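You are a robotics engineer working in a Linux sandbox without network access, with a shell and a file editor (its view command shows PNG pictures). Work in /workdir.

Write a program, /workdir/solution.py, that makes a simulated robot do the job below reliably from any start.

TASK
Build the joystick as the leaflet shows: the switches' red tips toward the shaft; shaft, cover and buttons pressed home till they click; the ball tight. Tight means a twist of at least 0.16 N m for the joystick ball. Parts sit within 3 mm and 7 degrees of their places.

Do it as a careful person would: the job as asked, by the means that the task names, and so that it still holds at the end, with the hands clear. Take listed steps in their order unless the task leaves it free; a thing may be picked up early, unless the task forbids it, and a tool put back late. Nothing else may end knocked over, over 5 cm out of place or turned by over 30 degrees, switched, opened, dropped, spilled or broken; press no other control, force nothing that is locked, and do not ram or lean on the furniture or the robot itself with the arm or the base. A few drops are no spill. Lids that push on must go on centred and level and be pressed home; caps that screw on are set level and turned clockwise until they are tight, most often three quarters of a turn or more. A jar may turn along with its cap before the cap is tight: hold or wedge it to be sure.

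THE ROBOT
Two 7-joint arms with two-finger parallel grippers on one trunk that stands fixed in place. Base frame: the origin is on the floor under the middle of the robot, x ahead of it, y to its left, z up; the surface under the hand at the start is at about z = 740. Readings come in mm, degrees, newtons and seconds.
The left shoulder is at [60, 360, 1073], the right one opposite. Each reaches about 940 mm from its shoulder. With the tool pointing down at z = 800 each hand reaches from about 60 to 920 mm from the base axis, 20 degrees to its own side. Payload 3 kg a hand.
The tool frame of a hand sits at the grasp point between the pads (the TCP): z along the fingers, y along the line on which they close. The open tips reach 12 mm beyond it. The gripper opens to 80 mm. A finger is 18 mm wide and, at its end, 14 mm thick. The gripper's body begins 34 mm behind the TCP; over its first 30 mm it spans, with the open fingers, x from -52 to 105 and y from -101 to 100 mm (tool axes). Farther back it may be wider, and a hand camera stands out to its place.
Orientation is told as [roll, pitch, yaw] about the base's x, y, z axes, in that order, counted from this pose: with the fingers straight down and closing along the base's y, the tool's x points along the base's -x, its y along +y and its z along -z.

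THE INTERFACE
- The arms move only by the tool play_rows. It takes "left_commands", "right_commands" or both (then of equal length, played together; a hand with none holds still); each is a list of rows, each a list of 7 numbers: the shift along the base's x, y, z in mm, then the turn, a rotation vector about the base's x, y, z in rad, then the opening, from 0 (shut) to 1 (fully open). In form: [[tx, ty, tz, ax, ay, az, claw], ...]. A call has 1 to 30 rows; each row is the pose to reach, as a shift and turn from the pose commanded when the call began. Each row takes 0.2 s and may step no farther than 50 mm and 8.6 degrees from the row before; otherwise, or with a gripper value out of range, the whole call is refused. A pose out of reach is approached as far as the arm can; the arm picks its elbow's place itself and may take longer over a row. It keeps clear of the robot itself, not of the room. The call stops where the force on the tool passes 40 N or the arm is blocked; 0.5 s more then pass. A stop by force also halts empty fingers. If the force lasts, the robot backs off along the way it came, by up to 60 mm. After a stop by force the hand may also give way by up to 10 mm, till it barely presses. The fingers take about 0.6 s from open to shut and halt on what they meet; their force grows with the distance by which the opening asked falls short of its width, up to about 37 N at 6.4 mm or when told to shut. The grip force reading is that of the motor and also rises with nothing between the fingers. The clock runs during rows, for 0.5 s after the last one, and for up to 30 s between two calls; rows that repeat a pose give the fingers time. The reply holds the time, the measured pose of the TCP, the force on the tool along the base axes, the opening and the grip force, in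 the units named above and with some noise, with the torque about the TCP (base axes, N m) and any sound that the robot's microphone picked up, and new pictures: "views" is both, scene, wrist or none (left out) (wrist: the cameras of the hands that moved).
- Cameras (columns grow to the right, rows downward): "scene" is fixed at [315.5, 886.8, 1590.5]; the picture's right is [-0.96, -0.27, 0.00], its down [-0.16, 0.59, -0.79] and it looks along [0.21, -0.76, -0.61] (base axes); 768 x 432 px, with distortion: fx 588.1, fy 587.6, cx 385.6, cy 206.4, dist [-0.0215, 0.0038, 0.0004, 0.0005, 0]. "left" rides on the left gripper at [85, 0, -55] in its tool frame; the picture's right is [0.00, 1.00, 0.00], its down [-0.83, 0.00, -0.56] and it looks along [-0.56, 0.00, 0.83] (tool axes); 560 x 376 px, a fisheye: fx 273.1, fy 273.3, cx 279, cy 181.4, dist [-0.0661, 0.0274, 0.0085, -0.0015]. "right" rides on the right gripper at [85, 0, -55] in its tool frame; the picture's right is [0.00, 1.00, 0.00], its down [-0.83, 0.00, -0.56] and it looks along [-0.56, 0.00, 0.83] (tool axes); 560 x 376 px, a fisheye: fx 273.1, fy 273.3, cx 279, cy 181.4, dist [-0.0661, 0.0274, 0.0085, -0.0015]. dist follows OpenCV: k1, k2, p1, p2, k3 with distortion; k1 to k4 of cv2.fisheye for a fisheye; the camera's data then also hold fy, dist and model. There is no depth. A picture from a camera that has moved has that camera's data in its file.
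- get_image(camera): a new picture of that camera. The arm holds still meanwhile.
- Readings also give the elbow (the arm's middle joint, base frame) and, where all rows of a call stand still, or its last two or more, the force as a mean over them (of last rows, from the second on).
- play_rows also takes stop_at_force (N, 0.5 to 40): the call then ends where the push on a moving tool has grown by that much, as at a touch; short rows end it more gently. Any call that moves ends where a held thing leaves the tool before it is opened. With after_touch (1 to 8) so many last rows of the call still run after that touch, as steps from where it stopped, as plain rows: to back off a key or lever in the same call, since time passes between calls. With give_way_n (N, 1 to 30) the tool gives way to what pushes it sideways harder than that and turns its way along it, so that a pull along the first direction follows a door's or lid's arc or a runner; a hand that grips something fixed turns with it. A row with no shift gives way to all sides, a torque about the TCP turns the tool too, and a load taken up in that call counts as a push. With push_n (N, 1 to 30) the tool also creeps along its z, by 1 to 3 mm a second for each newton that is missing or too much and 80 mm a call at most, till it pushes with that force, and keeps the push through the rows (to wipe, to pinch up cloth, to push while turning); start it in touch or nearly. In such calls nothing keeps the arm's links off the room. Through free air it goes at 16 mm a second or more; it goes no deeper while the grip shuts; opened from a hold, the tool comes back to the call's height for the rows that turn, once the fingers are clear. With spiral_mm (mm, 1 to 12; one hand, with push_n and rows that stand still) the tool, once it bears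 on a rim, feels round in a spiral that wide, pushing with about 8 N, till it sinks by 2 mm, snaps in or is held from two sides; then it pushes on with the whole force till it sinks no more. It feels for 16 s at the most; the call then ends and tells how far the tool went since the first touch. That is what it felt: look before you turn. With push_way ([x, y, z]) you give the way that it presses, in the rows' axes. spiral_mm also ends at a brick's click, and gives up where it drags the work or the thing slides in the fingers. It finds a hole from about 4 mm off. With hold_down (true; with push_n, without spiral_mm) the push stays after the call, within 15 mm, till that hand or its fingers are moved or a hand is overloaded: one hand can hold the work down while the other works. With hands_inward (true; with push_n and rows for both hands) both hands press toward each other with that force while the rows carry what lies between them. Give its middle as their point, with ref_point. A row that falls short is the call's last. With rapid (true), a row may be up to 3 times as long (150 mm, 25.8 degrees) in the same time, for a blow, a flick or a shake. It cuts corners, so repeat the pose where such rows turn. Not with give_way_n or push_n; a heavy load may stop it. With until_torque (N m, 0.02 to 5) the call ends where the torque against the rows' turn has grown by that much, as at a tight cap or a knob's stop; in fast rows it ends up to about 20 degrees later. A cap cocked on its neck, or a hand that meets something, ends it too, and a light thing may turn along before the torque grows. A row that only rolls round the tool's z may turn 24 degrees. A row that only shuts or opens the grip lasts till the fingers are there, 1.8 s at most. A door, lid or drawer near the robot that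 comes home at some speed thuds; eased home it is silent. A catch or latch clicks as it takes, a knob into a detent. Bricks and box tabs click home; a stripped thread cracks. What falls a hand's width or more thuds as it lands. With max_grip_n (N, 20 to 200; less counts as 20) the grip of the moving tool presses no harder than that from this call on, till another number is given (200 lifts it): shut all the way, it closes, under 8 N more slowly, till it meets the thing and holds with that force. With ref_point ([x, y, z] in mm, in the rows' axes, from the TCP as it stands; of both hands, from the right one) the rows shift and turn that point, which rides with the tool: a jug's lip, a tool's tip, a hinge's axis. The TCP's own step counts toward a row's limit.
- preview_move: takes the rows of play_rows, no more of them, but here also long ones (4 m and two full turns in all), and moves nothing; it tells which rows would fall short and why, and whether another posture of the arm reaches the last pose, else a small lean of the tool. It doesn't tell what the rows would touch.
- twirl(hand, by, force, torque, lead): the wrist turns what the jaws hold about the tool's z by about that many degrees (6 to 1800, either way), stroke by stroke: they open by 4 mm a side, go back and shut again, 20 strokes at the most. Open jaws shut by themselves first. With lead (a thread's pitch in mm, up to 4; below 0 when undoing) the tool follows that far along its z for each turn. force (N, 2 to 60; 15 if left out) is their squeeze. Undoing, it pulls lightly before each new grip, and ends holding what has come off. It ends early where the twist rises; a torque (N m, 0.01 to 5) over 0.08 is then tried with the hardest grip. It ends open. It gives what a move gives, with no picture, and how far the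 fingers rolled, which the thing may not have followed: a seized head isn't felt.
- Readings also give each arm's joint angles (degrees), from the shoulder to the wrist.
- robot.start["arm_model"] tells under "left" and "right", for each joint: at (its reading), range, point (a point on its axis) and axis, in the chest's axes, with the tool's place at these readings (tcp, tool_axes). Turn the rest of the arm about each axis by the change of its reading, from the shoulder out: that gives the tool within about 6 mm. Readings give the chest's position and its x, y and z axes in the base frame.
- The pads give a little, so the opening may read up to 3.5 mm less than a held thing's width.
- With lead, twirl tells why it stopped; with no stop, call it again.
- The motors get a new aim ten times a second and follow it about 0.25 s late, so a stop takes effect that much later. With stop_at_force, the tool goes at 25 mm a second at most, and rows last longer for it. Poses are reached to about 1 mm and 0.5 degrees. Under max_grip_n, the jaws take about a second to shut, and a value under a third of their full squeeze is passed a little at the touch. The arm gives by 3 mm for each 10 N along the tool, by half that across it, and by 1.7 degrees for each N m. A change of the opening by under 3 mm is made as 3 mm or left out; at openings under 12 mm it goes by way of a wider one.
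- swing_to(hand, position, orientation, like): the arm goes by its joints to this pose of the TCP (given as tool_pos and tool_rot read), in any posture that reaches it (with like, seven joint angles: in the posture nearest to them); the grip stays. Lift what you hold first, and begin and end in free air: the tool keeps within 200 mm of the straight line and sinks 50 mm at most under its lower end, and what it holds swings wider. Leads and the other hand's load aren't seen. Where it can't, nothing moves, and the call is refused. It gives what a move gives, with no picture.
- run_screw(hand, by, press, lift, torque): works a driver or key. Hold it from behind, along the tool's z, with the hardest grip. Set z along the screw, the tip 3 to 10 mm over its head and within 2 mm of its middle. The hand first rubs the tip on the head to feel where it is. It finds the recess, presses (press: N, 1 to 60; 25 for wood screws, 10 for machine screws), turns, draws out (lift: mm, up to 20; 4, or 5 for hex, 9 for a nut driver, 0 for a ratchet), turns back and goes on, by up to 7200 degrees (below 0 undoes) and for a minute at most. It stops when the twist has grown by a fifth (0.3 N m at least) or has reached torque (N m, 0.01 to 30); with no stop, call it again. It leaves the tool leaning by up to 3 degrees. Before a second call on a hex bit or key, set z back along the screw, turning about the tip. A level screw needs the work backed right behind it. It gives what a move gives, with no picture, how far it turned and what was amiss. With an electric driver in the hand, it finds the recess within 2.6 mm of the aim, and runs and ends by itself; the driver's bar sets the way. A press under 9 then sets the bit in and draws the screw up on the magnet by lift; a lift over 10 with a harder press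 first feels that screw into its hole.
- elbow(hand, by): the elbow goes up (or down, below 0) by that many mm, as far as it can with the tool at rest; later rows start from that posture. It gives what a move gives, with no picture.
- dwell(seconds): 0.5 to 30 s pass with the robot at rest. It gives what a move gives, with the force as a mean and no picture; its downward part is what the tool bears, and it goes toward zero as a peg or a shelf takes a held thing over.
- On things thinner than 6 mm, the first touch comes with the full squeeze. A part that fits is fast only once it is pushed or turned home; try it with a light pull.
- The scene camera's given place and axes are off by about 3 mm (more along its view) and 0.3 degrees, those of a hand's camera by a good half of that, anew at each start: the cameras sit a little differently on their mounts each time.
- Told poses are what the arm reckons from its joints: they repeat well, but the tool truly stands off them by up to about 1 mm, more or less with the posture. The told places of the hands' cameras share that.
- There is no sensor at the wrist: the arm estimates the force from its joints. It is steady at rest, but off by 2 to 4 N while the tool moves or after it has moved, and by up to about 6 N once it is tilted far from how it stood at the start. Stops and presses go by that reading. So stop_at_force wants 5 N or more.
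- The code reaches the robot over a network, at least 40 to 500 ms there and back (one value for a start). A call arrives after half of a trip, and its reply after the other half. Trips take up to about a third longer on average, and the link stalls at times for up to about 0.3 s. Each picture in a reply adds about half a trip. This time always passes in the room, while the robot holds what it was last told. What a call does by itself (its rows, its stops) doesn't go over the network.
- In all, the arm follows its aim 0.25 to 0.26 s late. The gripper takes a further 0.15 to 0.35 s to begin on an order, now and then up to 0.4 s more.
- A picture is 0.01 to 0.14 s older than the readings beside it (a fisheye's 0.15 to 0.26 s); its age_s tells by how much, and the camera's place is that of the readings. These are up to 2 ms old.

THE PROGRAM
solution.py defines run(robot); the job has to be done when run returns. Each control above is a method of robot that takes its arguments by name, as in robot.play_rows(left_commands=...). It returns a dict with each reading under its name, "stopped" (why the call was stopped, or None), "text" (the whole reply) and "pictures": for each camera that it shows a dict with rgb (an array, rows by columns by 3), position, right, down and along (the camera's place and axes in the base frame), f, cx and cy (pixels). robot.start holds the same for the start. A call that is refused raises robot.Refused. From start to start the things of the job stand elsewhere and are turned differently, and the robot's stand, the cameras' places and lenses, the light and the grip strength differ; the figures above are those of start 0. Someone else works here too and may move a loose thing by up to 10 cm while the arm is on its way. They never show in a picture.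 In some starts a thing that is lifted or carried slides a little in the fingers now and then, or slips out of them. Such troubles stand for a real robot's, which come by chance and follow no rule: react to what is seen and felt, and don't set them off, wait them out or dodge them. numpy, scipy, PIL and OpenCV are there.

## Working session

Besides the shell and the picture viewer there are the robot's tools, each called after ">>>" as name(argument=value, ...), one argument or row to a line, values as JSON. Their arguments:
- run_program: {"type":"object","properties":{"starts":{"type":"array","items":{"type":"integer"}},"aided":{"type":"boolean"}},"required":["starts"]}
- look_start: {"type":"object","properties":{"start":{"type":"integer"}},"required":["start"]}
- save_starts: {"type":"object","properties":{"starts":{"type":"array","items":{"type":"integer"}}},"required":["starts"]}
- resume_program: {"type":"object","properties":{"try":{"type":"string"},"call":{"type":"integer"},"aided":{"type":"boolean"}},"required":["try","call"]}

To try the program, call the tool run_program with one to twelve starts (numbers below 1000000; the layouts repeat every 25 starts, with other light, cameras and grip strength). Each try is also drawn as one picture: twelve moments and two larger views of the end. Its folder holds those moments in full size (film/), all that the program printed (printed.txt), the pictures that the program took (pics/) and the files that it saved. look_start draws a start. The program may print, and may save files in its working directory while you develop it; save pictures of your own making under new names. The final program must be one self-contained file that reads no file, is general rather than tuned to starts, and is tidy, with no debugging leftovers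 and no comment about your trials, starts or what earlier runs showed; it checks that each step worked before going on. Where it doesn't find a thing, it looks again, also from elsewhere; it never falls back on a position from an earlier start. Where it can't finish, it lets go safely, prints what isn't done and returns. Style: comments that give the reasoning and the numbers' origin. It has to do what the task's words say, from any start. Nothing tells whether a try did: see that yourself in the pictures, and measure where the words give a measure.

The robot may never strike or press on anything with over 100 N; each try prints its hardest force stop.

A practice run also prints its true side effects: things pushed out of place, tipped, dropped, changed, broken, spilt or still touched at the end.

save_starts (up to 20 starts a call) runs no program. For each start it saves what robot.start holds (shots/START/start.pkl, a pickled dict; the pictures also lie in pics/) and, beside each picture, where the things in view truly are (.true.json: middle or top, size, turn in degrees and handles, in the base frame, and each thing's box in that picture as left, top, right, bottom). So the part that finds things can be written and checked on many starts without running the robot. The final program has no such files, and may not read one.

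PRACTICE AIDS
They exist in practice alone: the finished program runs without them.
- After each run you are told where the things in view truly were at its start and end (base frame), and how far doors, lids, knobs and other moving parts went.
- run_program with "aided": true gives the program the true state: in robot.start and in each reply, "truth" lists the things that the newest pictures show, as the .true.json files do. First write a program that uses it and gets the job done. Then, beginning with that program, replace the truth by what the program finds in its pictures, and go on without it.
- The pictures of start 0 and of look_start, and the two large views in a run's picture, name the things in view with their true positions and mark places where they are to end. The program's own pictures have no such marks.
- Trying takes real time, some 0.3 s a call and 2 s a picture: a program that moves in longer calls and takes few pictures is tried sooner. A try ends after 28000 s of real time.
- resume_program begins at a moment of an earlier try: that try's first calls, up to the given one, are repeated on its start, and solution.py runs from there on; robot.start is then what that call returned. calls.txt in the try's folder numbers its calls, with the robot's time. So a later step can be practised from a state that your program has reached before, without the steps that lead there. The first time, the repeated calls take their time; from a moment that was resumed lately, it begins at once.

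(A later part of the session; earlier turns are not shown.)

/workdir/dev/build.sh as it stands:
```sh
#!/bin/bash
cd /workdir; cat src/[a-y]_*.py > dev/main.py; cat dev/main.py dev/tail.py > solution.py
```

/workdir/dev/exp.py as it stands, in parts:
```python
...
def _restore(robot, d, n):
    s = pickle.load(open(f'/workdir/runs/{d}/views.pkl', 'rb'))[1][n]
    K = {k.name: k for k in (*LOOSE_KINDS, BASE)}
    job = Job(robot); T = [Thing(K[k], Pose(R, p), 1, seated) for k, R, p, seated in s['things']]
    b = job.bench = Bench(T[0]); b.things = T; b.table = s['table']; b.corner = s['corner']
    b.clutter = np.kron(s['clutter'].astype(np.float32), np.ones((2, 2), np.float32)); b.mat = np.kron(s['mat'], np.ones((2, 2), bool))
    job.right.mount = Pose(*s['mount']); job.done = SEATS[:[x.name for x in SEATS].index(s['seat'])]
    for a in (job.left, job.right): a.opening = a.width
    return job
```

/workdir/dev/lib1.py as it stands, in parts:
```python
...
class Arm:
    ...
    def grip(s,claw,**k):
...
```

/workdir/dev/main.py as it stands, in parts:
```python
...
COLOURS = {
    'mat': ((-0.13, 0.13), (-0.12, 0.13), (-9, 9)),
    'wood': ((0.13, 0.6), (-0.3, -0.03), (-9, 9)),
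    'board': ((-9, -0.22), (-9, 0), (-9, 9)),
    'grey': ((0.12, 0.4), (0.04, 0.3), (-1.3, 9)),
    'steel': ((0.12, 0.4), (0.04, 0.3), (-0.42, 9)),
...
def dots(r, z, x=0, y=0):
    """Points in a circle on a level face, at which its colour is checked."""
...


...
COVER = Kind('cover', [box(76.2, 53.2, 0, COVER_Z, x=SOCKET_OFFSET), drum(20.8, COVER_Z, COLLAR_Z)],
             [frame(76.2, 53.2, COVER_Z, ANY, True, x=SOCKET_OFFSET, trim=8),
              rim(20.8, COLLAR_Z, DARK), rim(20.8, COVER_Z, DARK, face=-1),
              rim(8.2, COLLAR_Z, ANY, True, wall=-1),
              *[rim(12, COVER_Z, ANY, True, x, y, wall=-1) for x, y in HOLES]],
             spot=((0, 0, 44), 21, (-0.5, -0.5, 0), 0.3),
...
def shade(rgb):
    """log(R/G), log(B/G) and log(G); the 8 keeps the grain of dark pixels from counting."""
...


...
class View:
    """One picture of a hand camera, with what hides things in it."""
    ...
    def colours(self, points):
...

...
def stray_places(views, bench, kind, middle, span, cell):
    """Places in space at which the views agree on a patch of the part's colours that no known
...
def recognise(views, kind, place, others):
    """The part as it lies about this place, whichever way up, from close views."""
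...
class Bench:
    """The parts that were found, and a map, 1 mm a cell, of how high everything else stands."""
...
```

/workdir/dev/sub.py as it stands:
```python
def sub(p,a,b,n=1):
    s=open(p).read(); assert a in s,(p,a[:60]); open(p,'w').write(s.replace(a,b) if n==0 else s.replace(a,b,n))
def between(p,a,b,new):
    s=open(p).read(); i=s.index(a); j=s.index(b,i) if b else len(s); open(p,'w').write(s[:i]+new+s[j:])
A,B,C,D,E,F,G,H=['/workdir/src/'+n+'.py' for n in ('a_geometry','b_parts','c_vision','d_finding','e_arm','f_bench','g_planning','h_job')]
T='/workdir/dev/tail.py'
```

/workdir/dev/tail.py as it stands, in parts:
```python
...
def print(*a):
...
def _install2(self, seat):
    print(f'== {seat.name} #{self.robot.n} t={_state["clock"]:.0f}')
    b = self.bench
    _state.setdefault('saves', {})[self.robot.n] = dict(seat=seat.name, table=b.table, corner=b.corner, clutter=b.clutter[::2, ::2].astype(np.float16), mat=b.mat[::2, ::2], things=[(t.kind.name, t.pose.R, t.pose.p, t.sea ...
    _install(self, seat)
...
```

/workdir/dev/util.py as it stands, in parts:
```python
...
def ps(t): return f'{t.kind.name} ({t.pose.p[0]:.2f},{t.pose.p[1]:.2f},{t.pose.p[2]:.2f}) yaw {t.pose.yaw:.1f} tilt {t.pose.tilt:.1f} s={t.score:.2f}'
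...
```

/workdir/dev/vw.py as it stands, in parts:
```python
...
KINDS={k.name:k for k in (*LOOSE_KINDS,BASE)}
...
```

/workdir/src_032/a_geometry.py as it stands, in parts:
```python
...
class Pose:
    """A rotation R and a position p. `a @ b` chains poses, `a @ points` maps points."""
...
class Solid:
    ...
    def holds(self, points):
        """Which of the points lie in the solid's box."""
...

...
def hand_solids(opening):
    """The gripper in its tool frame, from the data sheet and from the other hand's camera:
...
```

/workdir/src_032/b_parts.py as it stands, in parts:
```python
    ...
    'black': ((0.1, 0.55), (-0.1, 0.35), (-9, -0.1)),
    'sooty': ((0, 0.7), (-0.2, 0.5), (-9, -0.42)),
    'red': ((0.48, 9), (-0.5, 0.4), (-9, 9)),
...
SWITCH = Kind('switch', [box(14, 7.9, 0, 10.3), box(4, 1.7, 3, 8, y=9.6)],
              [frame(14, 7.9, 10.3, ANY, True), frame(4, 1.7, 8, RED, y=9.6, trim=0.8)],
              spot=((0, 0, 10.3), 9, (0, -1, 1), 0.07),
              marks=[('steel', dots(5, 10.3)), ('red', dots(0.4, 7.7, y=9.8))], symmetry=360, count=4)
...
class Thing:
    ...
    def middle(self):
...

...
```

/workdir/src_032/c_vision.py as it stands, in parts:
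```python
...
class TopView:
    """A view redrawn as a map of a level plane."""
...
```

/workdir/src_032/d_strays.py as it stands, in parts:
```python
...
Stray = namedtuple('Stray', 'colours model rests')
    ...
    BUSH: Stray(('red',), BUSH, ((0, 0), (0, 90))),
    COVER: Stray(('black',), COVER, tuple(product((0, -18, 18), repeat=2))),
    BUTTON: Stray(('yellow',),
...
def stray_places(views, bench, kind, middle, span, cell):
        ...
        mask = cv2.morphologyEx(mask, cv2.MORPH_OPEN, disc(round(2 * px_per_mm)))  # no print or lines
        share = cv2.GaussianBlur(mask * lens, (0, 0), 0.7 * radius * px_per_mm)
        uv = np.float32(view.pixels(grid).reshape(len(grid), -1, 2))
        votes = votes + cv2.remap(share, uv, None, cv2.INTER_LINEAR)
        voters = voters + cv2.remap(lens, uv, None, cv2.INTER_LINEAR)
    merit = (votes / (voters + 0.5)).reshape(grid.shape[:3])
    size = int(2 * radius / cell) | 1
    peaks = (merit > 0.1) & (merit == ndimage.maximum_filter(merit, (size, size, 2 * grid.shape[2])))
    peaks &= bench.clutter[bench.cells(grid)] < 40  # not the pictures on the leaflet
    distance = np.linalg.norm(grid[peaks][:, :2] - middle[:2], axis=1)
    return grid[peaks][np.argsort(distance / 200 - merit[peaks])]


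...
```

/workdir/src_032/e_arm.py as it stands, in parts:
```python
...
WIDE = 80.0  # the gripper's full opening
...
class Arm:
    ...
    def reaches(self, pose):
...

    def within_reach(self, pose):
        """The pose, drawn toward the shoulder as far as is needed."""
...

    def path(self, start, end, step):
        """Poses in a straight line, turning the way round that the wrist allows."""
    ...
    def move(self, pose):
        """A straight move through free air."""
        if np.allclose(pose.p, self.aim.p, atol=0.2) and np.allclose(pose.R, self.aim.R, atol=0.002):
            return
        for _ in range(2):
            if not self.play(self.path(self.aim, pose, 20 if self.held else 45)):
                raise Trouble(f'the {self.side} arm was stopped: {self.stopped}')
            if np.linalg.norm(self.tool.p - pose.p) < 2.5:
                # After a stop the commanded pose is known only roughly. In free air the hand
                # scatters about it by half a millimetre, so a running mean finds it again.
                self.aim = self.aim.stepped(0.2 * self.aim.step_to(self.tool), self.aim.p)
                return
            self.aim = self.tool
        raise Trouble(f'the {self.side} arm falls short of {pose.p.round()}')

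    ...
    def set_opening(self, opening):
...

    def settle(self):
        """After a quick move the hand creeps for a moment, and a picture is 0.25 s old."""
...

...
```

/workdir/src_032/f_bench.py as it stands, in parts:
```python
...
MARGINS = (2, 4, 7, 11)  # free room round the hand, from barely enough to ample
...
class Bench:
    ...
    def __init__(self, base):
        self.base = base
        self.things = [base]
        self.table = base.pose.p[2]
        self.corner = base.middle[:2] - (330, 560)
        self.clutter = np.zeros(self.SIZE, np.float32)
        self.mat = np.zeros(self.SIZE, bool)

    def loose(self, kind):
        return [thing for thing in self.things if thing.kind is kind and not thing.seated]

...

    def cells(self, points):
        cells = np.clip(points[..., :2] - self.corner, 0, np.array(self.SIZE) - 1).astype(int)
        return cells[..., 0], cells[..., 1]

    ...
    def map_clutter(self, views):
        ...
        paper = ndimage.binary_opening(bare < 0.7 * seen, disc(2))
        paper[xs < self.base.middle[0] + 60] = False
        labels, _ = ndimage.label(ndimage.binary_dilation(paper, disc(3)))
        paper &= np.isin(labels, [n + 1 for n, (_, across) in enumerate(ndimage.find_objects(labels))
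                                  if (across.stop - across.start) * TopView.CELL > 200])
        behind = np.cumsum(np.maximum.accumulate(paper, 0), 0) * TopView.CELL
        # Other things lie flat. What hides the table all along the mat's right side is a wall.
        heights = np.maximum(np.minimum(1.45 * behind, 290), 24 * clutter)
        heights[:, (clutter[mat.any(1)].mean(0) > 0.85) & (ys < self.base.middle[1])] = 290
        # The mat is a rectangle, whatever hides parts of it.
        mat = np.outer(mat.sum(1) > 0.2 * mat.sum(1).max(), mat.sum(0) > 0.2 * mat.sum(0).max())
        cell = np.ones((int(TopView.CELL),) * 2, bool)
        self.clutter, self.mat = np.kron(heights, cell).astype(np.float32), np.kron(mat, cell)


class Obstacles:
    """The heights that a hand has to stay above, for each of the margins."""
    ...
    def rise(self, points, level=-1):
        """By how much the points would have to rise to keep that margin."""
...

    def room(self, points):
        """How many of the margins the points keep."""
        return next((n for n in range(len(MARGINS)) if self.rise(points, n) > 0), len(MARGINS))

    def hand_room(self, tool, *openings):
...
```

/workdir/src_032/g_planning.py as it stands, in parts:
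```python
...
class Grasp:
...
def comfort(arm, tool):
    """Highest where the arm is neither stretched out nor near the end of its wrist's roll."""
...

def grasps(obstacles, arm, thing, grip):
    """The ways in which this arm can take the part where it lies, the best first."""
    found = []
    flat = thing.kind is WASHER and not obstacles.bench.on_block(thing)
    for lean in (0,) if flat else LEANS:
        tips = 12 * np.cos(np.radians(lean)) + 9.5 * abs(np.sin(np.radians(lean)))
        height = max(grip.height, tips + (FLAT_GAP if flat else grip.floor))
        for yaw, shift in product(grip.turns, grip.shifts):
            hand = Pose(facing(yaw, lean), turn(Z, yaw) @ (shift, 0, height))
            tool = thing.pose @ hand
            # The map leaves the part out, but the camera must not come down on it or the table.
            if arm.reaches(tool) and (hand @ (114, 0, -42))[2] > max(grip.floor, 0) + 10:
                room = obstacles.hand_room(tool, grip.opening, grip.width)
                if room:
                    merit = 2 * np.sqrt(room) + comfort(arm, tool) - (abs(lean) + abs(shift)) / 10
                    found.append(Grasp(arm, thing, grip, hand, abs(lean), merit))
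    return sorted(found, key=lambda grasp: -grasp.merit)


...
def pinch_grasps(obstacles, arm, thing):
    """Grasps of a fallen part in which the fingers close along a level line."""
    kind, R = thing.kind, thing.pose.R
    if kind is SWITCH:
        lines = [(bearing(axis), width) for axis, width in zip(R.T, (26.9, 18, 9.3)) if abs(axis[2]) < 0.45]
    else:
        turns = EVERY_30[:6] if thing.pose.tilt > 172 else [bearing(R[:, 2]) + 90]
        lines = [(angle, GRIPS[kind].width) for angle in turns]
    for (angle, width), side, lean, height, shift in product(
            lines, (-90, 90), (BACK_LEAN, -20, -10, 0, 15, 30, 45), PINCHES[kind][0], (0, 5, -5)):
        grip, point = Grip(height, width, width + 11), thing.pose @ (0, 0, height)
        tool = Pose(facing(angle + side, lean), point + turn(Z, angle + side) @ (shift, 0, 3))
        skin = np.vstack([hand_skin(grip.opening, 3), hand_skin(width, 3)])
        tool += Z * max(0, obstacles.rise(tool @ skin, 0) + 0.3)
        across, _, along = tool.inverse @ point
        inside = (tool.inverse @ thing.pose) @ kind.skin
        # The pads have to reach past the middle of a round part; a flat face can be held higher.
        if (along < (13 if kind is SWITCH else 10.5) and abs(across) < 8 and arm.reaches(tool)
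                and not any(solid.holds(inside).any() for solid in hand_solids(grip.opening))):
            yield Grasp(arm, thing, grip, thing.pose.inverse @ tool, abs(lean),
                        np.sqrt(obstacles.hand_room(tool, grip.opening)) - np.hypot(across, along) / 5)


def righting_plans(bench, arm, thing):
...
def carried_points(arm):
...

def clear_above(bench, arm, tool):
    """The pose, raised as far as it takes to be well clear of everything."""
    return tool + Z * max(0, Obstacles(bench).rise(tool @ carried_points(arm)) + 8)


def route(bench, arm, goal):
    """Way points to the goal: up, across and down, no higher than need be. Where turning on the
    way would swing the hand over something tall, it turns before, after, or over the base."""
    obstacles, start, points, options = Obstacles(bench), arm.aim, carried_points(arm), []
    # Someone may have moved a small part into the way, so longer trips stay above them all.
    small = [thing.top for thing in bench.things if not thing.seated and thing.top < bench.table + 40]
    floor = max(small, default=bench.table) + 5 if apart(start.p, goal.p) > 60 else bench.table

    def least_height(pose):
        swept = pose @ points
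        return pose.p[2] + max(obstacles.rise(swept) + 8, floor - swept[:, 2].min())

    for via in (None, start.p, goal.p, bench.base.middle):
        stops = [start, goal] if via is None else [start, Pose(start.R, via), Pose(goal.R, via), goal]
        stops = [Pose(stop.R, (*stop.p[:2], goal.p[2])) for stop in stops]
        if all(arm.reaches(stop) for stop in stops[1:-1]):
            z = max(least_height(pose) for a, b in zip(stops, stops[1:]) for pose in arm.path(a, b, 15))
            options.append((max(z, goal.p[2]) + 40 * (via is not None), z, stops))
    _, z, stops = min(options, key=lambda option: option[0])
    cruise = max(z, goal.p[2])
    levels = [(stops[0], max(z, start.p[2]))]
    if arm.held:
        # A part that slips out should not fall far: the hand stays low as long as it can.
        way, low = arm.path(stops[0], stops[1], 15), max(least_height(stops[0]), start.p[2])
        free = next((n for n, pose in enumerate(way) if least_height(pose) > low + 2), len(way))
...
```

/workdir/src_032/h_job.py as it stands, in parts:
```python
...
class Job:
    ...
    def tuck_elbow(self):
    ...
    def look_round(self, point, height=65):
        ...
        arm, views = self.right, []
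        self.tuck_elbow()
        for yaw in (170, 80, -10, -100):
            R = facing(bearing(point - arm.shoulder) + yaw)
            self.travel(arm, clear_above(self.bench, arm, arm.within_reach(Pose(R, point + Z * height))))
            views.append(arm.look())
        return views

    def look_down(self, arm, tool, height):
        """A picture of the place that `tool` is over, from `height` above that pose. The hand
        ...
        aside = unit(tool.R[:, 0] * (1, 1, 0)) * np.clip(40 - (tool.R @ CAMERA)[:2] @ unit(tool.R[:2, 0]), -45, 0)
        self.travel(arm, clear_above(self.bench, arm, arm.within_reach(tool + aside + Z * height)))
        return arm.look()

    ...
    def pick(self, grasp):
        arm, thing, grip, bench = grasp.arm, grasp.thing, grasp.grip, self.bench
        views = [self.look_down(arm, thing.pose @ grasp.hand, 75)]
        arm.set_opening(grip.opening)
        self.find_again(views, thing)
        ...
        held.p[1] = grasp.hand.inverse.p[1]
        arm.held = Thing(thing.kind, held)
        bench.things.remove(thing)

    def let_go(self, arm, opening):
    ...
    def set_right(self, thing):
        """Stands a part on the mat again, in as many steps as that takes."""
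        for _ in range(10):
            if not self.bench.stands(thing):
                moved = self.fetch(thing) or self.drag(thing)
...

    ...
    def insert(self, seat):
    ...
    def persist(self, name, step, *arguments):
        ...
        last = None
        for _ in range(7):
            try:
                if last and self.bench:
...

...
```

```bash
cd /workdir; awk '$1>=231 && $1<=241' runs/032_start9/calls.log | cut -c1-200; grep -n "again bush" runs/032_start9/log.txt | head -3; echo; grep -v " \(base\|gap\|seated\) " runs/032_start40/log.txt | sed -n '/== switch 4/,/== shaft/p' | cut -c1-170 | head -12; n=$(grep -m1 -o "#[0-9]* play_rows stopped in row 21" runs/032_start40/log.txt | tr -d '#' | cut -d' ' -f1); awk -v n=$n '$1>=n-9 && $1<=n+1' runs/032_start40/calls.log | cut -c1-200
```

```text
231 play_rows r 367.1 [599.6, -249.9, 950.2] [-0.1, -0.3, 45.0] 17.3 [0.5, 0.4, 0.3] [-0.01, 0.02, 0.13] E [186.0, -312.0, 1370.9] [35.2, 10.2, -24.0, 125.9, 6.0, 44.7, -37.7] {} None []
232 swing_to r 368.0 [600.6, -249.2, 949.6] [0.0, -0.2, 45.1] 17.3 [-1.3, 1.2, 0.6] [-0.04, -0.17, 0.07] E [186.0, -306.2, 1368.9] [40.6, 11.0, -29.4, 125.5, 7.7, 45.0, -39.1] {'hand': 'right', 'posit
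233 preview_move r None None None None None None E None None {} None []
234 play_rows r 371.6 [811.9, -137.2, 844.4] [-0.1, 0.2, -45.1] 17.3 [-0.4, 1.3, -0.4] [-0.1, -0.02, 0.17] E [350.1, -224.9, 1138.0] [32.4, 65.8, -30.7, 54.1, 30.6, 67.0, 50.7] {} None []
237 play_rows r 374.9 [811.6, -136.6, 1008.7] [0.0, 0.2, -44.9] 17.3 [0.3, 1.4, 0.3] [-0.08, -0.02, 0.07] E [345.9, -246.2, 1183.0] [29.7, 57.6, -31.2, 43.2, 26.3, 84.1, 53.7] {} None []
238 play_rows r 377.6 [803.9, -488.7, 1008.7] [-0.1, -1.5, -74.7] 17.3 [-4.7, 28.8, -0.7] [-1.23, -0.34, -0.02] E [345.0, -338.0, 1230.0] [15.6, 49.9, -42.7, 63.8, 30.9, 76.4, 52.0] {} None []
239 play_rows r 378.5 [803.5, -489.1, 1008.9] [0.0, -2.2, -75.0] 17.3 [-1.7, 6.7, 0.7] [-0.26, -0.11, 0.04] E [344.0, -337.2, 1231.9] [16.1, 49.6, -42.7, 64.4, 30.2, 75.7, 52.6] {} stopped in row 1 (r
240 play_rows r 382.9 [600.8, -251.1, 1007.3] [0.1, 1.0, 45.4] 17.3 [-0.3, 0.4, -0.6] [0.1, -0.08, 0.18] E [164.9, -324.1, 1380.0] [39.2, 5.7, -28.2, 121.8, 2.7, 54.0, -35.9] {} None []
241 play_rows r 384.3 [600.1, -250.3, 949.8] [0.1, 0.9, 45.3] 17.3 [-0.4, 1.0, 1.3] [-0.11, -0.05, 0.24] E [188.0, -308.0, 1369.0] [37.9, 11.1, -26.8, 124.8, 6.3, 46.2, -38.1] {} None []

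== switch 4 #176 t=314
 320 v31 fetch right switch(695.5,-467.0,740.7 y134.6 t0.0 s0.85) 0 29.30 [595.28, -359.43, 740.7] 0.00
   #182 play_rows stopped in row 21 (right hand): the force on the tool passed its limit at 41 N (the readings are from after the stop); the commanded pose is now the m
switch 4: the right arm was stopped: stopped in row 21 (right hand): the force on the tool passed its limit at 41 N (the readings are from after the stop); the commanded 
 394 v38 fetch right switch(695.7,-466.7,740.7 y134.3 t0.0 s0.85) 0 29.30 [595.28, -359.43, 740.7] 0.00
   #213 play_rows stopped in row 21 (right hand): the force on the tool passed its limit at 40 N (the readings are from after the stop); the commanded pose is now the m
switch 4: the right arm was stopped: stopped in row 21 (right hand): the force on the tool passed its limit at 40 N (the readings are from after the stop); the commanded 
 467 v45 fetch right switch(695.7,-466.7,740.7 y135.0 t0.0 s0.78) 0 29.30 [595.28, -359.43, 740.7] 0.00
   #243 play_rows stopped in row 21 (right hand): the force on the tool passed its limit at 40 N (the readings are from after the stop); the commanded pose is now the m
switch 4: the right arm was stopped: stopped in row 21 (right hand): the force on the tool passed its limit at 40 N (the readings are from after the stop); the commanded 
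 538 v52 fetch right switch(695.6,-466.9,740.7 y134.8 t0.0 s0.84) 0 29.30 [595.28, -359.43, 740.7] 0.00
   #273 play_rows stopped in row 21 (right hand): the force on the tool passed its limit at 41 N (the readings are from after the stop); the commanded pose is now the m
173 play_rows r 311.2 [729.8, -78.2, 790.8] [-0.1, 0.0, -90.1] 35.7 [1.8, -1.3, 0.4] [0.27, 0.14, -0.19] E [299.1, -159.9, 1171.9] [48.8, 60.1, -35.5, 78.3, 38.6, 53.9, 94.1] {} None []
174 play_rows r 312.9 [729.9, -122.9, 843.2] [-0.1, 0.1, -90.1] 35.7 [0.1, -1.0, 1.2] [0.13, 0.04, -0.37] E [288.9, -176.0, 1215.0] [48.8, 52.3, -38.0, 85.2, 36.5, 55.3, 90.4] {} None []
177 play_rows r 319.2 [599.5, -250.1, 950.4] [0.3, 0.1, 45.2] 35.7 [2.1, -2.4, -0.2] [0.41, 0.3, -0.28] E [185.9, -308.9, 1370.0] [38.0, 10.6, -26.9, 125.5, 7.0, 45.5, -38.6] {} None []
178 swing_to r 320.2 [599.9, -250.2, 950.2] [0.2, 0.0, 45.2] 35.7 [1.0, -1.8, 0.5] [0.33, 0.21, -0.23] E [185.9, -308.9, 1370.0] [38.0, 10.7, -26.9, 125.5, 7.0, 45.3, -38.7] {'hand': 'right', 'positio
179 preview_move r None None None None None None E None None {} None []
180 preview_move r None None None None None None E None None {} None []
181 play_rows r 323.1 [599.9, -250.1, 1055.6] [0.2, 0.0, 45.2] 35.7 [-0.8, -1.8, -0.7] [0.23, -0.05, -0.3] E [147.7, -338.1, 1387.0] [38.0, 1.7, -26.7, 119.0, 1.1, 59.6, -34.5] {} None []
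182 play_rows r 328.3 [686.1, -489.0, 1054.1] [0.9, -2.4, -104.4] 35.7 [-1.9, 3.0, 2.4] [-0.28, -0.13, -0.35] E [239.0, -328.0, 1344.0] [29.4, 22.2, -46.4, 99.4, 14.9, 64.7, 83.3] {} stopped in row 21
183 play_rows r 333.3 [600.7, -250.6, 997.1] [-0.5, 0.9, 45.6] 35.7 [1.2, -2.8, -0.5] [0.31, 0.01, -0.11] E [169.0, -326.0, 1378.9] [32.9, 6.1, -21.5, 122.8, 1.6, 52.0, -35.2] {} None []
```

```bash
cd /workdir; python3 - <<'E'
import pickle,glob,numpy as np
for d in sorted(glob.glob('runs/032_*')):
    s=pickle.load(open(d+'/views.pkl','rb'))[1]; s=s[min(s)]
    c=s['clutter'].astype(float); cols=np.where((c>=289).all(0))[0]
    print(d[9:], round(s['things'][0][2][1]-24.5), round(s['corner'][1]+2*cols.max()+2-(s['things'][0][2][1]-24.5)) if len(cols) else None, end=' | ')
E
echo; for s in 32 39 45 53; do grep -B3 "did not close" runs/032_start$s/log.txt | cut -c1-120 | head -3;  python3 - <<E
import re
L=open('runs/032_start$s/calls.log').read().split('\n')
for i,l in enumerate(L):
    m=re.match(r'(\d+) play_rows r \S+ (\[.*?\]) (\[.*?\]) (\S+)',l)
    if m and 'stop_at_force' in L[i-1] and 'stop_at_force' in L[i-1] and '{} None' in l and i+1<len(L):
        m2=re.match(r'(\d+) play_rows r \S+ (\[.*?\]) (\[.*?\]) (\S+)',L[i+1]); m0=re.match(r'(\d+) play_rows r \S+ (\[.*?\]) (\[.*?\]) (\S+)',L[i-1])
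        if m2 and m0 and float(m[4])<float(m0[4])-1 and float(m2[4])>float(m[4])+2: print('   ',L[i-1][:130]); print('   ',l[:130])
E
done; grep -B4 "falls short" runs/032_start3[25]/log.txt | cut -c1-170
```

```text
start0 -129 -411 | start13 -229 -411 | start23 -228 -413 | start32 -129 -411 | start35 -179 -411 | start39 -229 -415 | start40 -128 -409 | start42 -129 -411 | start45 -128 -413 | start47 -129 -409 | start53 -278 -409 | start9 -129 -410 | 
 255 v27 base base(780.2,-105.6,741.4 y-89.9 t0.0 s0.75) d [0.35, 0.03, 0.0] [0.0, 0.0, -0.4]
 263 v28 again switch(660.7,-209.7,741.4 y0.2 t0.0 s0.85) d [0.26, 0.5, 0.0] [0.0, 0.0, 0.0]
 266 v29 again switch(660.7,-209.7,741.4 y0.1 t0.0 s0.50) d [-0.01, 0.01, 0.0] [0.0, 0.0, -0.1]
    172 play_rows r 268.3 [661.0, -209.9, 759.4] [0.0, 0.1, 90.1] 41.7 [-0.1, 0.1, -2.0] [0.25, 0.11, 0.11] E [314.1, -268.1, 1257.0] 
    173 play_rows r 269.9 [661.0, -209.9, 759.4] [0.0, 0.1, 90.1] 0.0 [-0.3, 0.2, -2.2] [0.24, 0.07, 0.11] E [314.1, -268.1, 1257.0] [
 304 v29 base base(730.7,-205.7,740.7 y-89.9 t0.0 s0.81) d [0.06, -0.32, 0.0] [0.0, 0.0, -0.0]
 311 v30 again switch(584.1,-55.4,740.7 y90.8 t0.0 s0.98) d [0.42, -1.02, 0.0] [0.0, 0.0, 0.7]
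 314 v31 again switch(583.9,-55.2,740.7 y90.9 t0.0 s0.80) d [-0.11, 0.14, 0.0] [0.0, 0.0, 0.2]
    182 play_rows r 318.6 [583.5, -55.1, 757.5] [0.1, -0.1, 0.8] 42.9 [0.4, 1.7, 1.8] [0.11, 0.32, -0.1] E [239.9, -152.8, 1250.0] [56
    183 play_rows r 320.3 [583.4, -54.9, 757.6] [0.0, -0.1, 0.8] 0.0 [0.3, 1.8, 1.9] [0.11, 0.32, -0.09] E [239.9, -152.8, 1250.0] [56
 186 v20 base base(679.0,-104.8,739.8 y-90.0 t0.0 s0.76) d [0.17, -0.35, 0.0] [0.0, 0.0, 0.0]
 192 v21 again switch(537.6,-374.6,739.8 y128.9 t0.0 s0.87) d [0.77, 0.99, 0.0] [0.0, 0.0, 0.2]
 195 v22 again switch(537.6,-374.5,739.8 y129.0 t0.0 s0.49) d [0.01, 0.04, 0.0] [0.0, 0.0, 0.0]
    116 play_rows r 198.3 [537.3, -375.0, 757.3] [-0.2, -0.1, 39.0] 41.8 [-0.4, 1.6, 0.2] [-0.22, -0.1, 0.21] E [275.9, -306.0, 1312.0
    117 play_rows r 200.0 [537.6, -375.1, 757.4] [0.2, 0.2, 38.9] 0.0 [-0.2, 1.6, 0.4] [-0.31, -0.08, 0.12] E [277.2, -305.1, 1311.0] 
 268 v30 base base(729.3,-255.4,740.4 y-90.5 t0.0 s0.65) d [0.58, 0.34, 0.0] [0.0, 0.0, 0.0]
 274 v31 again switch(641.5,-36.6,740.4 y-7.7 t0.0 s0.92) d [0.07, -0.96, 0.0] [0.0, 0.0, -1.9]
 277 v32 again switch(641.6,-36.7,740.4 y-7.7 t0.0 s0.80) d [0.07, -0.15, 0.0] [0.0, 0.0, -0.0]
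    172 play_rows r 280.6 [641.6, -36.3, 758.4] [-0.1, 0.1, 82.1] 41.8 [0.6, -0.7, 0.9] [0.24, 0.09, -0.07] E [296.1, -194.8, 1226.8] 
    173 play_rows r 282.2 [641.7, -36.3, 758.5] [-0.2, 0.1, 82.1] 0.0 [0.6, -0.7, 0.8] [0.24, 0.08, -0.06] E [296.1, -194.8, 1226.8] [
runs/032_start32/log.txt- 527 v56 drag right cover(790.9,123.6,741.4 y-65.2 t0.0 s0.99) [-38.97, -22.5, 0.0]
runs/032_start32/log.txt-cover: the cover is not where it was put
runs/032_start32/log.txt- 685 v79 fetch right cover(800.5,129.0,741.4 y-67.7 t0.0 s1.00) 40 38.60 [660.3, -284.84, 741.4] 0.00
runs/032_start32/log.txt- 694 v80 again cover(801.7,128.3,741.4 y-67.6 t0.0 s0.99) d [1.27, -0.67, 0.0] [0.0, 0.0, 0.1]
runs/032_start32/log.txt:cover: the right arm falls short of [802. 128. 825.]
--
runs/032_start35/log.txt- 110 v12 base base(780.3,-155.0,740.0 y-90.2 t0.0 s0.70) d [0.41, 0.98, 0.0] [0.0, 0.0, -0.1]
runs/032_start35/log.txt- 110 v12 fetch right button(896.4,-108.3,740.0 y0.0 t0.0 s0.93) 30 27.40 [674.82, -65.46, 740.0] 0.00
runs/032_start35/log.txt- 119 v13 again button(896.5,-107.5,740.0 y0.0 t0.0 s0.96) d [0.15, 0.85, 0.0] [0.0, 0.0, 0.0]
runs/032_start35/log.txt:far parts: the right arm falls short of [ 897. -107.  804.]
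```

```bash
cd /workdir; grep -B2 -A3 "\[80[0-3]\.., 12[6-9]\.., 82" runs/032_start32/calls.log | cut -c1-210 | head -12; echo; awk '$1>=48 && $1<=60' runs/032_start35/calls.log | cut -c1-210
```

```text
431 play_rows r 690.9 [800.4, 129.2, 869.4] [0.2, 39.9, -157.4] 80.1 [-1.1, -1.6, -1.3] [0.26, -0.44, 0.09] E [329.9, -182.0, 1118.0] [33.6, 67.5, -0.9, 55.5, -20.1, 18.8, -152.2] {} None []
434 play_rows r 693.8 [800.5, 129.1, 869.4] [0.1, 40.0, -157.5] 58.0 [-0.9, -1.9, -1.3] [0.27, -0.38, 0.09] E [329.9, -182.0, 1118.0] [33.6, 67.4, -0.9, 55.6, -20.1, 18.6, -152.0] {} None []
435 play_rows r 694.6 [802.2, 128.8, 828.8] [0.0, 40.3, -157.6] 58.0 [-1.2, -0.2, -0.3] [0.13, -0.34, -0.3] E [333.1, -181.1, 1081.0] [33.5, 73.9, -1.1, 49.8, -20.4, 17.7, -151.5] {} None []
436 play_rows r 695.3 [800.9, 127.6, 822.5] [0.0, 40.0, -157.6] 58.0 [-0.8, 1.2, -0.2] [0.21, -0.21, -0.16] E [333.0, -181.1, 1079.0] [33.5, 74.3, -1.3, 50.0, -20.5, 17.3, -151.3] {} None []
437 play_rows r 696.7 [800.7, 127.0, 888.7] [0.0, 39.6, -157.6] 58.0 [-0.3, -0.1, -2.7] [0.27, -0.32, -0.09] E [329.9, -186.0, 1131.9] [32.7, 64.9, 0.6, 57.2, -21.2, 20.0, -152.2] {} None []
438 play_rows r 701.9 [600.6, -249.6, 950.2] [-0.2, -0.4, 44.9] 58.0 [0.1, 1.7, -1.0] [0.01, 0.12, -0.06] E [186.2, -308.9, 1370.1] [37.6, 10.6, -26.5, 125.7, 6.8, 44.6, -38.2] {} None []
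439 swing_to r 702.6 [599.6, -250.4, 950.2] [0.2, 0.1, 45.0] 58.0 [-0.6, 0.5, -0.7] [0.18, 0.19, -0.09] E [184.8, -305.0, 1370.2] [41.0, 11.0, -30.0, 125.4, 7.8, 45.4, -39.0] {'hand': 'right', 'position': [600.
--
466 play_rows r 757.8 [801.2, 129.0, 869.4] [0.2, 40.0, -157.6] 80.1 [-0.6, -0.9, -3.3] [0.41, -0.59, 0.13] E [330.0, -182.0, 1117.2] [33.6, 67.6, -0.9, 55.2, -20.4, 18.9, -151.8] {} None []
469 play_rows r 760.6 [801.2, 129.2, 869.7] [0.1, 40.1, -157.7] 58.0 [-0.8, -0.6, -3.1] [0.42, -0.53, 0.19] E [330.0, -182.0, 1117.2] [33.6, 67.6, -0.9, 55.3, -20.4, 18.7, -151.6] {} None []
470 play_rows r 761.6 [801.1, 128.2, 825.4] [0.0, 40.1, -157.7] 58.0 [-2.0, -1.0, -2.1] [0.24, -0.53, -0.14] E [333.0, -180.9, 1082.0] [33.6, 73.8, -1.3, 50.3, -20.8, 17.4, -150.9] {} None []
473 play_rows r 765.5 [801.6, 127.8, 794.1] [0.0, 40.1, -157.7] 58.0 [0.3, -0.4, -1.0] [0.09, -0.29, 0.18] E [333.0, -182.0, 1048.1] [33.4, 79.8, -1.2, 43.9, -20.7, 17.8, -151.1] {'stop_at_force': 8} None []

48 play_rows r 108.6 [779.9, -218.1, 856.7] [0.2, -0.2, 89.8] 79.6 [0.4, -0.5, 0.8] [0.18, -0.15, 0.04] E [343.0, -302.0, 1226.0] [11.9, 47.5, -1.1, 79.0, 1.4, 53.7, -79.5] {} None []
51 preview_move r None None None None None None E None None {} None []
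52 preview_move r None None None None None None E None None {} None []
53 play_rows r 115.3 [891.0, -110.4, 848.4] [0.1, 29.8, -164.7] 79.6 [0.2, 1.5, 3.1] [-0.04, -0.07, -0.18] E [377.0, -295.8, 1120.0] [7.4, 67.5, 15.8, 56.2, -25.1, 29.0, -166.6] {} None []
56 play_rows r 118.9 [890.9, -110.5, 847.9] [0.0, 29.7, -164.8] 43.7 [-1.0, 0.9, 2.7] [0.02, -0.23, -0.14] E [377.0, -297.0, 1120.2] [7.3, 67.5, 15.8, 56.2, -25.1, 28.9, -166.5] {} None []
57 play_rows r 119.8 [896.4, -106.8, 807.4] [0.0, 29.9, -164.8] 43.7 [-0.2, -0.7, 3.1] [0.11, -0.06, -0.08] E [379.1, -288.0, 1074.1] [8.8, 75.7, 15.7, 47.1, -24.8, 29.5, -167.8] {} None []
58 play_rows r 120.8 [896.8, -107.6, 801.0] [0.0, 29.7, -165.3] 43.7 [1.2, -0.1, 2.4] [0.19, 0.03, 0.03] E [378.0, -287.0, 1069.1] [9.1, 76.6, 15.3, 46.0, -24.8, 29.7, -167.3] {} None []
59 play_rows r 122.5 [896.5, -107.8, 890.7] [0.1, 29.9, -165.3] 43.7 [-1.2, -2.2, 1.6] [0.45, -0.2, 0.0] E [374.2, -296.1, 1137.0] [7.2, 64.6, 16.9, 55.3, -24.9, 32.7, -166.5] {} None []
60 play_rows r 127.7 [600.0, -250.6, 950.0] [0.1, 0.1, 45.0] 43.7 [-1.1, -0.7, 0.2] [0.14, -0.02, -0.11] E [190.0, -328.1, 1370.9] [17.7, 9.6, -6.3, 125.5, 1.5, 45.1, -34.6] {} None []
```

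```bash
cd /workdir; python3 - <<'E'
import sys; sys.path.insert(0,'/workdir/dev')
from sub import *
sub(E,"""            if np.linalg.norm(self.tool.p - pose.p) < 2.5:
""","""            if np.linalg.norm(self.tool.p - pose.p) > 2:
                self.settle()  # stretched far out, the arm is slower
            if np.linalg.norm(self.tool.p - pose.p) < 2.5:
""")
sub(F,"""        self.mat = np.zeros(self.SIZE, bool)
""","""        self.mat = np.zeros(self.SIZE, bool)
        self.wall = -np.inf  # the y of the wall on the right
        self.failed = []  # poses of the hand in which it did not get hold of a part
""")
sub(F,"""        heights[:, (clutter[mat.any(1)].mean(0) > 0.85) & (ys < self.base.middle[1])] = 290
""","""        walled = (clutter[mat.any(1)].mean(0) > 0.85) & (ys < self.base.middle[1])
        self.wall = max(ys[walled], default=-np.inf) + TopView.CELL
""")
sub(F,"""    def cells(self""","""    def failures(self, tool):
        \"\"\"How often the hand has tried about this pose in vain.\"\"\"
        return sum(np.linalg.norm(step[:3]) < 10 and np.linalg.norm(step[3:]) < 0.6
                   for step in map(tool.step_to, self.failed))

    def cells(self""")
sub(F,"""        return next((n for n in range(len(MARGINS)) if self.rise(points, n) > 0), len(MARGINS))
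""","""        gap = points[:, 1].min() - self.bench.wall
        return next((n for n, margin in enumerate(MARGINS)
                     if gap < margin or self.rise(points, n) > 0), len(MARGINS))
""")
sub(G,"""                    merit = 2 * np.sqrt(room) + comfort(arm, tool) - (abs(lean) + abs(shift)) / 10
""","""                    merit = (2 * np.sqrt(room) + comfort(arm, tool) - (abs(lean) + abs(shift)) / 10
                             - 3 * obstacles.bench.failures(tool))
""")
sub(G,"""        if (along < (13 if kind is SWITCH else 10.5) and abs(across) < 8 and arm.reaches(tool)
                and not any(solid.holds(inside).any() for solid in hand_solids(grip.opening))):
            yield Grasp(arm, thing, grip, thing.pose.inverse @ tool, abs(lean),
                        np.sqrt(obstacles.hand_room(tool, grip.opening)) - np.hypot(across, along) / 5)
""","""        if (along < (13 if kind is SWITCH else 10.5) and abs(across) < 8 and arm.reaches(tool)
                and not any(solid.holds(inside).any() for solid in hand_solids(grip.opening))
                and (room := obstacles.hand_room(tool, grip.opening))):
            merit = np.sqrt(room) - np.hypot(across, along) / 5 - 3 * obstacles.bench.failures(tool)
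            yield Grasp(arm, thing, grip, thing.pose.inverse @ tool, abs(lean), merit)
""")
between(G,"def clear_above","def route",'''def vantage(bench, arm, tool):
    """The pose, brought into reach, drawn away from the wall and raised well clear of everything."""
    obstacles, points = Obstacles(bench), carried_points(arm)
    for _ in range(4):  # each of the three may undo another
        tool = arm.within_reach(tool)
        tool += Y * max(0, bench.wall + 15 - (tool @ points)[:, 1].min())
        tool += Z * max(0, obstacles.rise(tool @ points) + 8)
    return tool


''')
sub(G,"""            z = max(least_height(pose) for a, b in zip(stops, stops[1:]) for pose in arm.path(a, b, 15))
            options.append((max(z, goal.p[2]) + 40 * (via is not None), z, stops))
""","""            way = [pose for a, b in zip(stops, stops[1:]) for pose in arm.path(a, b, 15)]
            z = max(map(least_height, way))
            graze = max(0, bench.wall + 10 - min((pose @ points)[:, 1].min() for pose in way))
            options.append((max(z, goal.p[2]) + 40 * (via is not None) + 50 * graze, z, stops))
""")
sub(H,"clear_above(self.bench, arm, arm.within_reach(Pose(R, point + Z * height)))","vantage(self.bench, arm, Pose(R, point + Z * height))")
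sub(H,"clear_above(self.bench, arm, arm.within_reach(tool + aside + Z * height))","vantage(self.bench, arm, tool + aside + Z * height)")
sub(H,"""        views = [self.look_down(arm, thing.pose @ grasp.hand, 75)]
""","""        bench.failed.append(thing.pose @ grasp.hand)  # till the part is in the fingers
        views = [self.look_down(arm, thing.pose @ grasp.hand, 75)]
""")
sub(H,"""        arm.held = Thing(thing.kind, held)
""","""        arm.held = Thing(thing.kind, held)
        bench.failed.pop()
""")
sub(H,"for _ in range(7):\n            try","for _ in range(10):\n            try")
sub('/workdir/src/d_strays.py',"    peaks &= bench.clutter[bench.cells(grid)] < 40  # not the pictures on the leaflet\n","    peaks &= (bench.clutter[bench.cells(grid)] < 40) & (grid[..., 1] > bench.wall)  # nor the leaflet\n")
sub(T,"corner=b.corner,","corner=b.corner, wall=b.wall,")
sub('/workdir/dev/exp.py',"b.corner = s['corner']","b.corner = s['corner']; b.wall = s.get('wall', T[0].middle[1] - 410)")
E
grep -n "clear_above" src/*.py; dev/build.sh; grep -v " \(again\|base\|gap\|seated\) " runs/032_start32/log.txt | cut -c1-150 | sed -n '/== cover/,/== ball/p'; grep -v " \(again\|base\|gap\|seated\) " runs/032_start0/log.txt | cut -c1-150 | sed -n '/== cover/,/== button 1/p'
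```

```text
== cover #325 t=505
 527 v56 drag right cover(790.9,123.6,741.4 y-65.2 t0.0 s0.99) [-38.97, -22.5, 0.0]
cover: the cover is not where it was put
 685 v79 fetch right cover(800.5,129.0,741.4 y-67.7 t0.0 s1.00) 40 38.60 [660.3, -284.84, 741.4] 0.00
cover: the right arm falls short of [802. 128. 825.]
 752 v87 fetch right cover(800.6,129.0,741.4 y-67.7 t0.0 s1.00) 40 38.60 [660.3, -284.84, 741.4] 0.00
   #506 play_rows stopped in row 19 (right hand): the force on the tool changed by as much as was asked; the commanded pose now lies on the row's line
 828 v93 pressed [0.03, 0.62, -0.4] 1
== button 1 #508 t=830
   #535 play_rows stopped in row 17 (right hand): the force on the tool changed by as much as was asked; the commanded pose now lies on the row's line
 870 v97 pressed [0.19, -0.55, 1.0] 1
== button 2 #537 t=872
   #563 play_rows stopped in row 17 (right hand): the force on the tool changed by as much as was asked; the commanded pose now lies on the row's line
 910 v101 pressed [0.18, -0.87, 0.5] 1
== washer #565 t=913
== sleeve #596 t=955
   #614 play_rows stopped in row 5 (right hand): the held thing left the tool; the commanded pose is now the measured one
sleeve: the sleeve slipped out of the fingers
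 1035 v120 examined sleeve(636.6,-106.0,741.2 y11.9 t1.4 s0.62)
   #670 play_rows stopped in row 5 (right hand): the held thing left the tool; the commanded pose is now the measured one
sleeve: the sleeve slipped out of the fingers
 1118 v134 examined sleeve(677.1,-105.0,741.1 y6.2 t1.1 s0.62)
== ball #738 t=1161
== cover #222 t=373
   #238 play_rows stopped in row 6 (right hand): the held thing left the tool; the commanded pose is now the measured one
cover: the cover slipped out of the fingers
 478 v55 examined cover(752.9,72.1,740.6 y83.2 t0.2 s0.94)
   #294 play_rows stopped in row 7 (right hand): the held thing left the tool; the commanded pose is now the measured one heard: thud
cover: the cover slipped out of the fingers
 596 v69 examined cover(768.8,46.2,740.7 y138.5 t0.1 s0.96)
   #355 play_rows stopped in row 18 (right hand): the force on the tool changed by as much as was asked; the commanded pose now lies on the row's line
 649 v73 pressed [0.68, -0.73, -2.0] 1
== button 1 #357 t=652
```

```bash
cd /workdir; python3 - <<'E'
import sys; sys.path.insert(0,'/workdir/dev')
from vw import *
views,S=pickle.load(open('runs/032_start32/views.pkl','rb'))
ims=[cv2.resize(views[i][1]['rgb'][:,:,::-1],None,fx=.7,fy=.7) for i in range(57,61)]
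cv2.imwrite('m.png',np.hstack(ims))
for i in range(57,61): print(views[i][3][1].round())
E
```

```text
[724.  80. 896.]
[725.  80. 895.]
[724.  79. 896.]
[724.  79. 895.]
```

View /workdir/m.png

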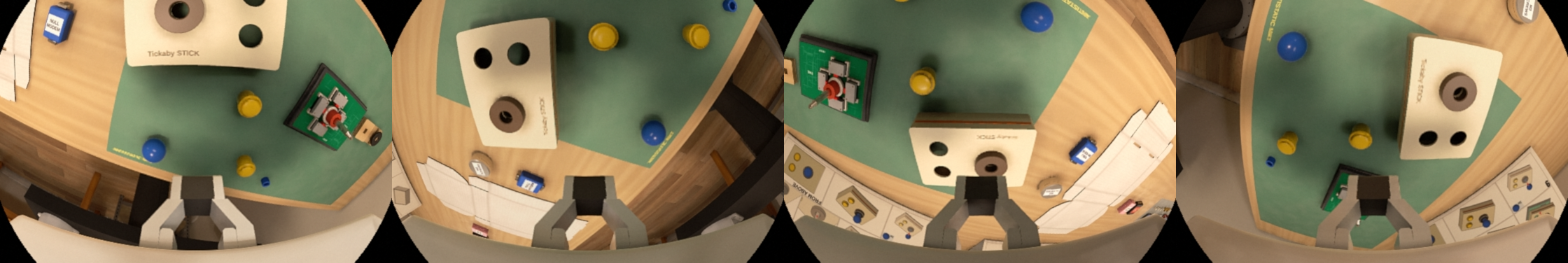

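```bash
cd /workdir; python3 - <<'E'
import sys; sys.path.insert(0,'/workdir/dev')
from vw import *
import main
views,S=pickle.load(open('runs/032_start32/views.pkl','rb'))
V=[View(p,Pose(*m),Pose(*t),w) for n,p,m,t,w,tr,f in views[57:61]]
s=S[325]; T=[Thing(KINDS[k],Pose(R,p),1,se) for k,R,p,se in s['things'] if k!='cover']
b=Bench(T[0]); b.things=T; b.table=s['table']; b.corner=s['corner']; b.clutter=np.kron(s['clutter'].astype('f'),np.ones((2,2),'f'))
for v in V: print((shade(v.colours(dots(15,788.4,800.5,129)))-v.mat).mean(0).round(2))
place=np.array([790.9,123.6,785])
print(stray_places(V,b,COVER,place,36,1.5))
main.COLOURS['black']=((0.1,0.75),(-0.1,0.35),(-9,-0.1))
P=stray_places(V,b,COVER,place,36,1.5); print(P)
for p in P[:2]: print(ps(recognise(V,COVER,p,[])))
print(b.clutter[b.cells(np.array([800.,129]))])
E
```

```text
[0.39 0.06 0.1 ]
[ 0.46 -0.03 -0.05]
[ 0.42 -0.01 -0.11]
[0.38 0.06 0.  ]
[]
[]
0.0
```

```bash
cd /workdir; python3 - <<'E'
import sys; sys.path.insert(0,'/workdir/dev')
from sub import *
sub(B,"""    'sooty':""","""    'brown': ((0.15, 0.7), (-0.1, 0.35), (-9, 0.25)),
    'sooty':""")
sub('/workdir/src/d_strays.py',"COVER: Stray(('black',)","COVER: Stray(('brown',)")
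sub(H,"""        self.tuck_elbow()
        for yaw in (170, 80""","""        self.tuck_elbow()
        arm.set_opening(WIDE)
        for yaw in (170, 80""")
E
dev/build.sh; python3 - <<'E'
import sys; sys.path.insert(0,'/workdir/dev')
from vw import *
views,S=pickle.load(open('runs/032_start32/views.pkl','rb'))
V=[View(p,Pose(*m),Pose(*t),w) for n,p,m,t,w,tr,f in views[57:61]]
s=S[325]; T=[Thing(KINDS[k],Pose(R,p),1,se) for k,R,p,se in s['things'] if k!='cover']
b=Bench(T[0]); b.things=T; b.table=s['table']; b.corner=s['corner']; b.clutter=np.kron(s['clutter'].astype('f'),np.ones((2,2),'f'))
P=stray_places(V,b,COVER,np.array([790.9,123.6,785]),36,1.5); print(P)
for p in P[:2]: print(ps(recognise(V,COVER,p,[])))
E
cat dev/g5.py dev/g6.py | head -60
```

```text
[[801.4 128.1 782.4]]
cover (801.54,128.85,741.55) yaw -67.5 tilt 0.4 s=0.96
import sys,time; sys.path.insert(0,'/workdir/dev')
from g1 import *
from g2 import prep
ims=[]
for i in (map(int,sys.argv[2:]) if len(sys.argv)>2 else range(NG)):
    s,b,kind,c=prep(i); t0=time.time()
    P=stray_places([mk(r) for r in s['survey']],b,kind,s['at'],300,4)
    d=np.linalg.norm(P-c,axis=1); rank=int(np.argmax(d<40))
    close=[mk(r) for r in s['close']]
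    Q=stray_places(close,b,kind,P[rank],20,1.5)
    others=[t for t in b.things if t.kind is not BASE and apart(t.middle,Q[0])<120]
    t=recognise(close,kind,Q[0],others)
    print(i,s['kind'],'rank',rank,'truth tilt',s['truth'][1],'yaw',s['truth'][2],'| tilt %.0f yaw %.0f'%(t.pose.tilt,t.pose.yaw),(t.middle-c).round(1),'s %.2f'%t.score,'%.0fs'%(time.time()-t0),flush=True)
    im=draw(close[0],[Thing(STRAYS[kind].model,t.pose)],3,10); f=170/max(im.shape[:2]); im=cv2.resize(im,None,fx=f,fy=f,interpolation=cv2.INTER_AREA); im=np.pad(im,((0,172-im.shape[0]),(0,172-im.shape[1]),(0,0))); cv2.putText(im,str(i),(2,12),0,.45,(255,255,255)); ims.append(im)
while len(ims)%8: ims.append(ims[0]*0)
cv2.imwrite(sys.argv[1],np.vstack([np.hstack(ims[i:i+8]) for i in range(0,len(ims),8)]))
import sys,time; sys.path.insert(0,'/workdir/dev')
from g1 import *
from g2 import prep
import main
main.trace=lambda *a: print('   ',*a)
class R: start={**{s+'_tool_rot':[0,0,0] for s in('left','right')},**{s+'_tool_pos':[500,0,1000] for s in('left','right')},'left_width':80,'right_width':80,'text':''}
Arm.confirms=lambda s,*p: True
right,left=Arm(R,'right'),Arm(R,'left')
for i in (map(int,sys.argv[1:]) if len(sys.argv)>1 else range(NG)):
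    s,b,kind,c=prep(i); t0=time.time()
    survey=[mk(r) for r in s['survey']]
    P=stray_places(survey,b,kind,s['at'],300,4)
    d=np.linalg.norm(P-c,axis=1); rank=int(np.argmax(d<40))
    close=[mk(r) for r in s['close']]
    Q=stray_places(close,b,kind,P[rank],20,1.5)
    others=[t for t in b.things if t.kind is not BASE and apart(t.middle,Q[0])<120]
    t=recognise(close,kind,Q[0],others)
    if kind is BALL:
        mid=t.pose@(0,0,15.5); ax=ball_axis(close,mid)
        t.pose=ball_pose(mid,ax)
    b.things.append(t); b.map_clutter(survey)
    print(i,s['kind'],'tilt %.0f'%t.pose.tilt,'table %.1f low %.1f'%(b.table,(t.pose@kind.skin)[:,2].min()-b.table),end=' ')
    if not t.fallen:
        g=[(gr.width,len(grasps(Obstacles(b,[t]),a,t,gr))) for gr in (GRIPS[kind],*SPARE_GRIPS.get(kind,[])) for a in (right,)]
        print(g, drag_plan(b,right,t) is not None); continue
    for arm in (right,left):
        plans=righting_plans(b,arm,t); print(arm.side,len(plans),end=' ')
        for k,(g,Rr,re) in enumerate(plans[:4]):
            pl=free_place(b,arm,t,g.hand.inverse,g.grip,right,Rr,re)
            if pl:
                tool=pl@g.hand; print('plan',k,'w',g.grip.width,'lean',g.lean,'-> tilt %.0f'%pl.tilt,'hand %.0f'%(180-tool.tilt),tool.p.round(),'fall %.1f'%set_down_height(kind,g.hand.inverse,Rr)[1],'more' if re else 'done',end=' '); break
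        else: continue
        break
    print('%.0fs'%(time.time()-t0),flush=True)
```

```bash
cd /workdir; L=$(python3 - <<'E'
import pickle,glob
print(' '.join(str(int(f[4:6])) for f in sorted(glob.glob('gal/*.pkl')) if pickle.load(open(f,'rb'))['kind']=='cover'))
E
); echo $L; timeout 500 python3 dev/g5.py m.png $L; awk 'length>100' src/*.py | wc -l; python3 -m pyflakes dev/main.py 2>&1 | head
```

```text
20 22 24
20 cover rank 0 truth tilt 15 yaw -25.0 | tilt 18 yaw -105 [-44.8 -15.2 -18.1] s 0.32 5s
22 cover rank 0 truth tilt 27 yaw -35.0 | tilt 22 yaw -12 [ 17.   17.9 -27. ] s 0.23 5s
24 cover rank 0 truth tilt 10 yaw -99.0 | tilt 30 yaw -178 [-16.2   9.7 -52.9] s 0.27 5s
49
python3.13: No module named pyflakes
```

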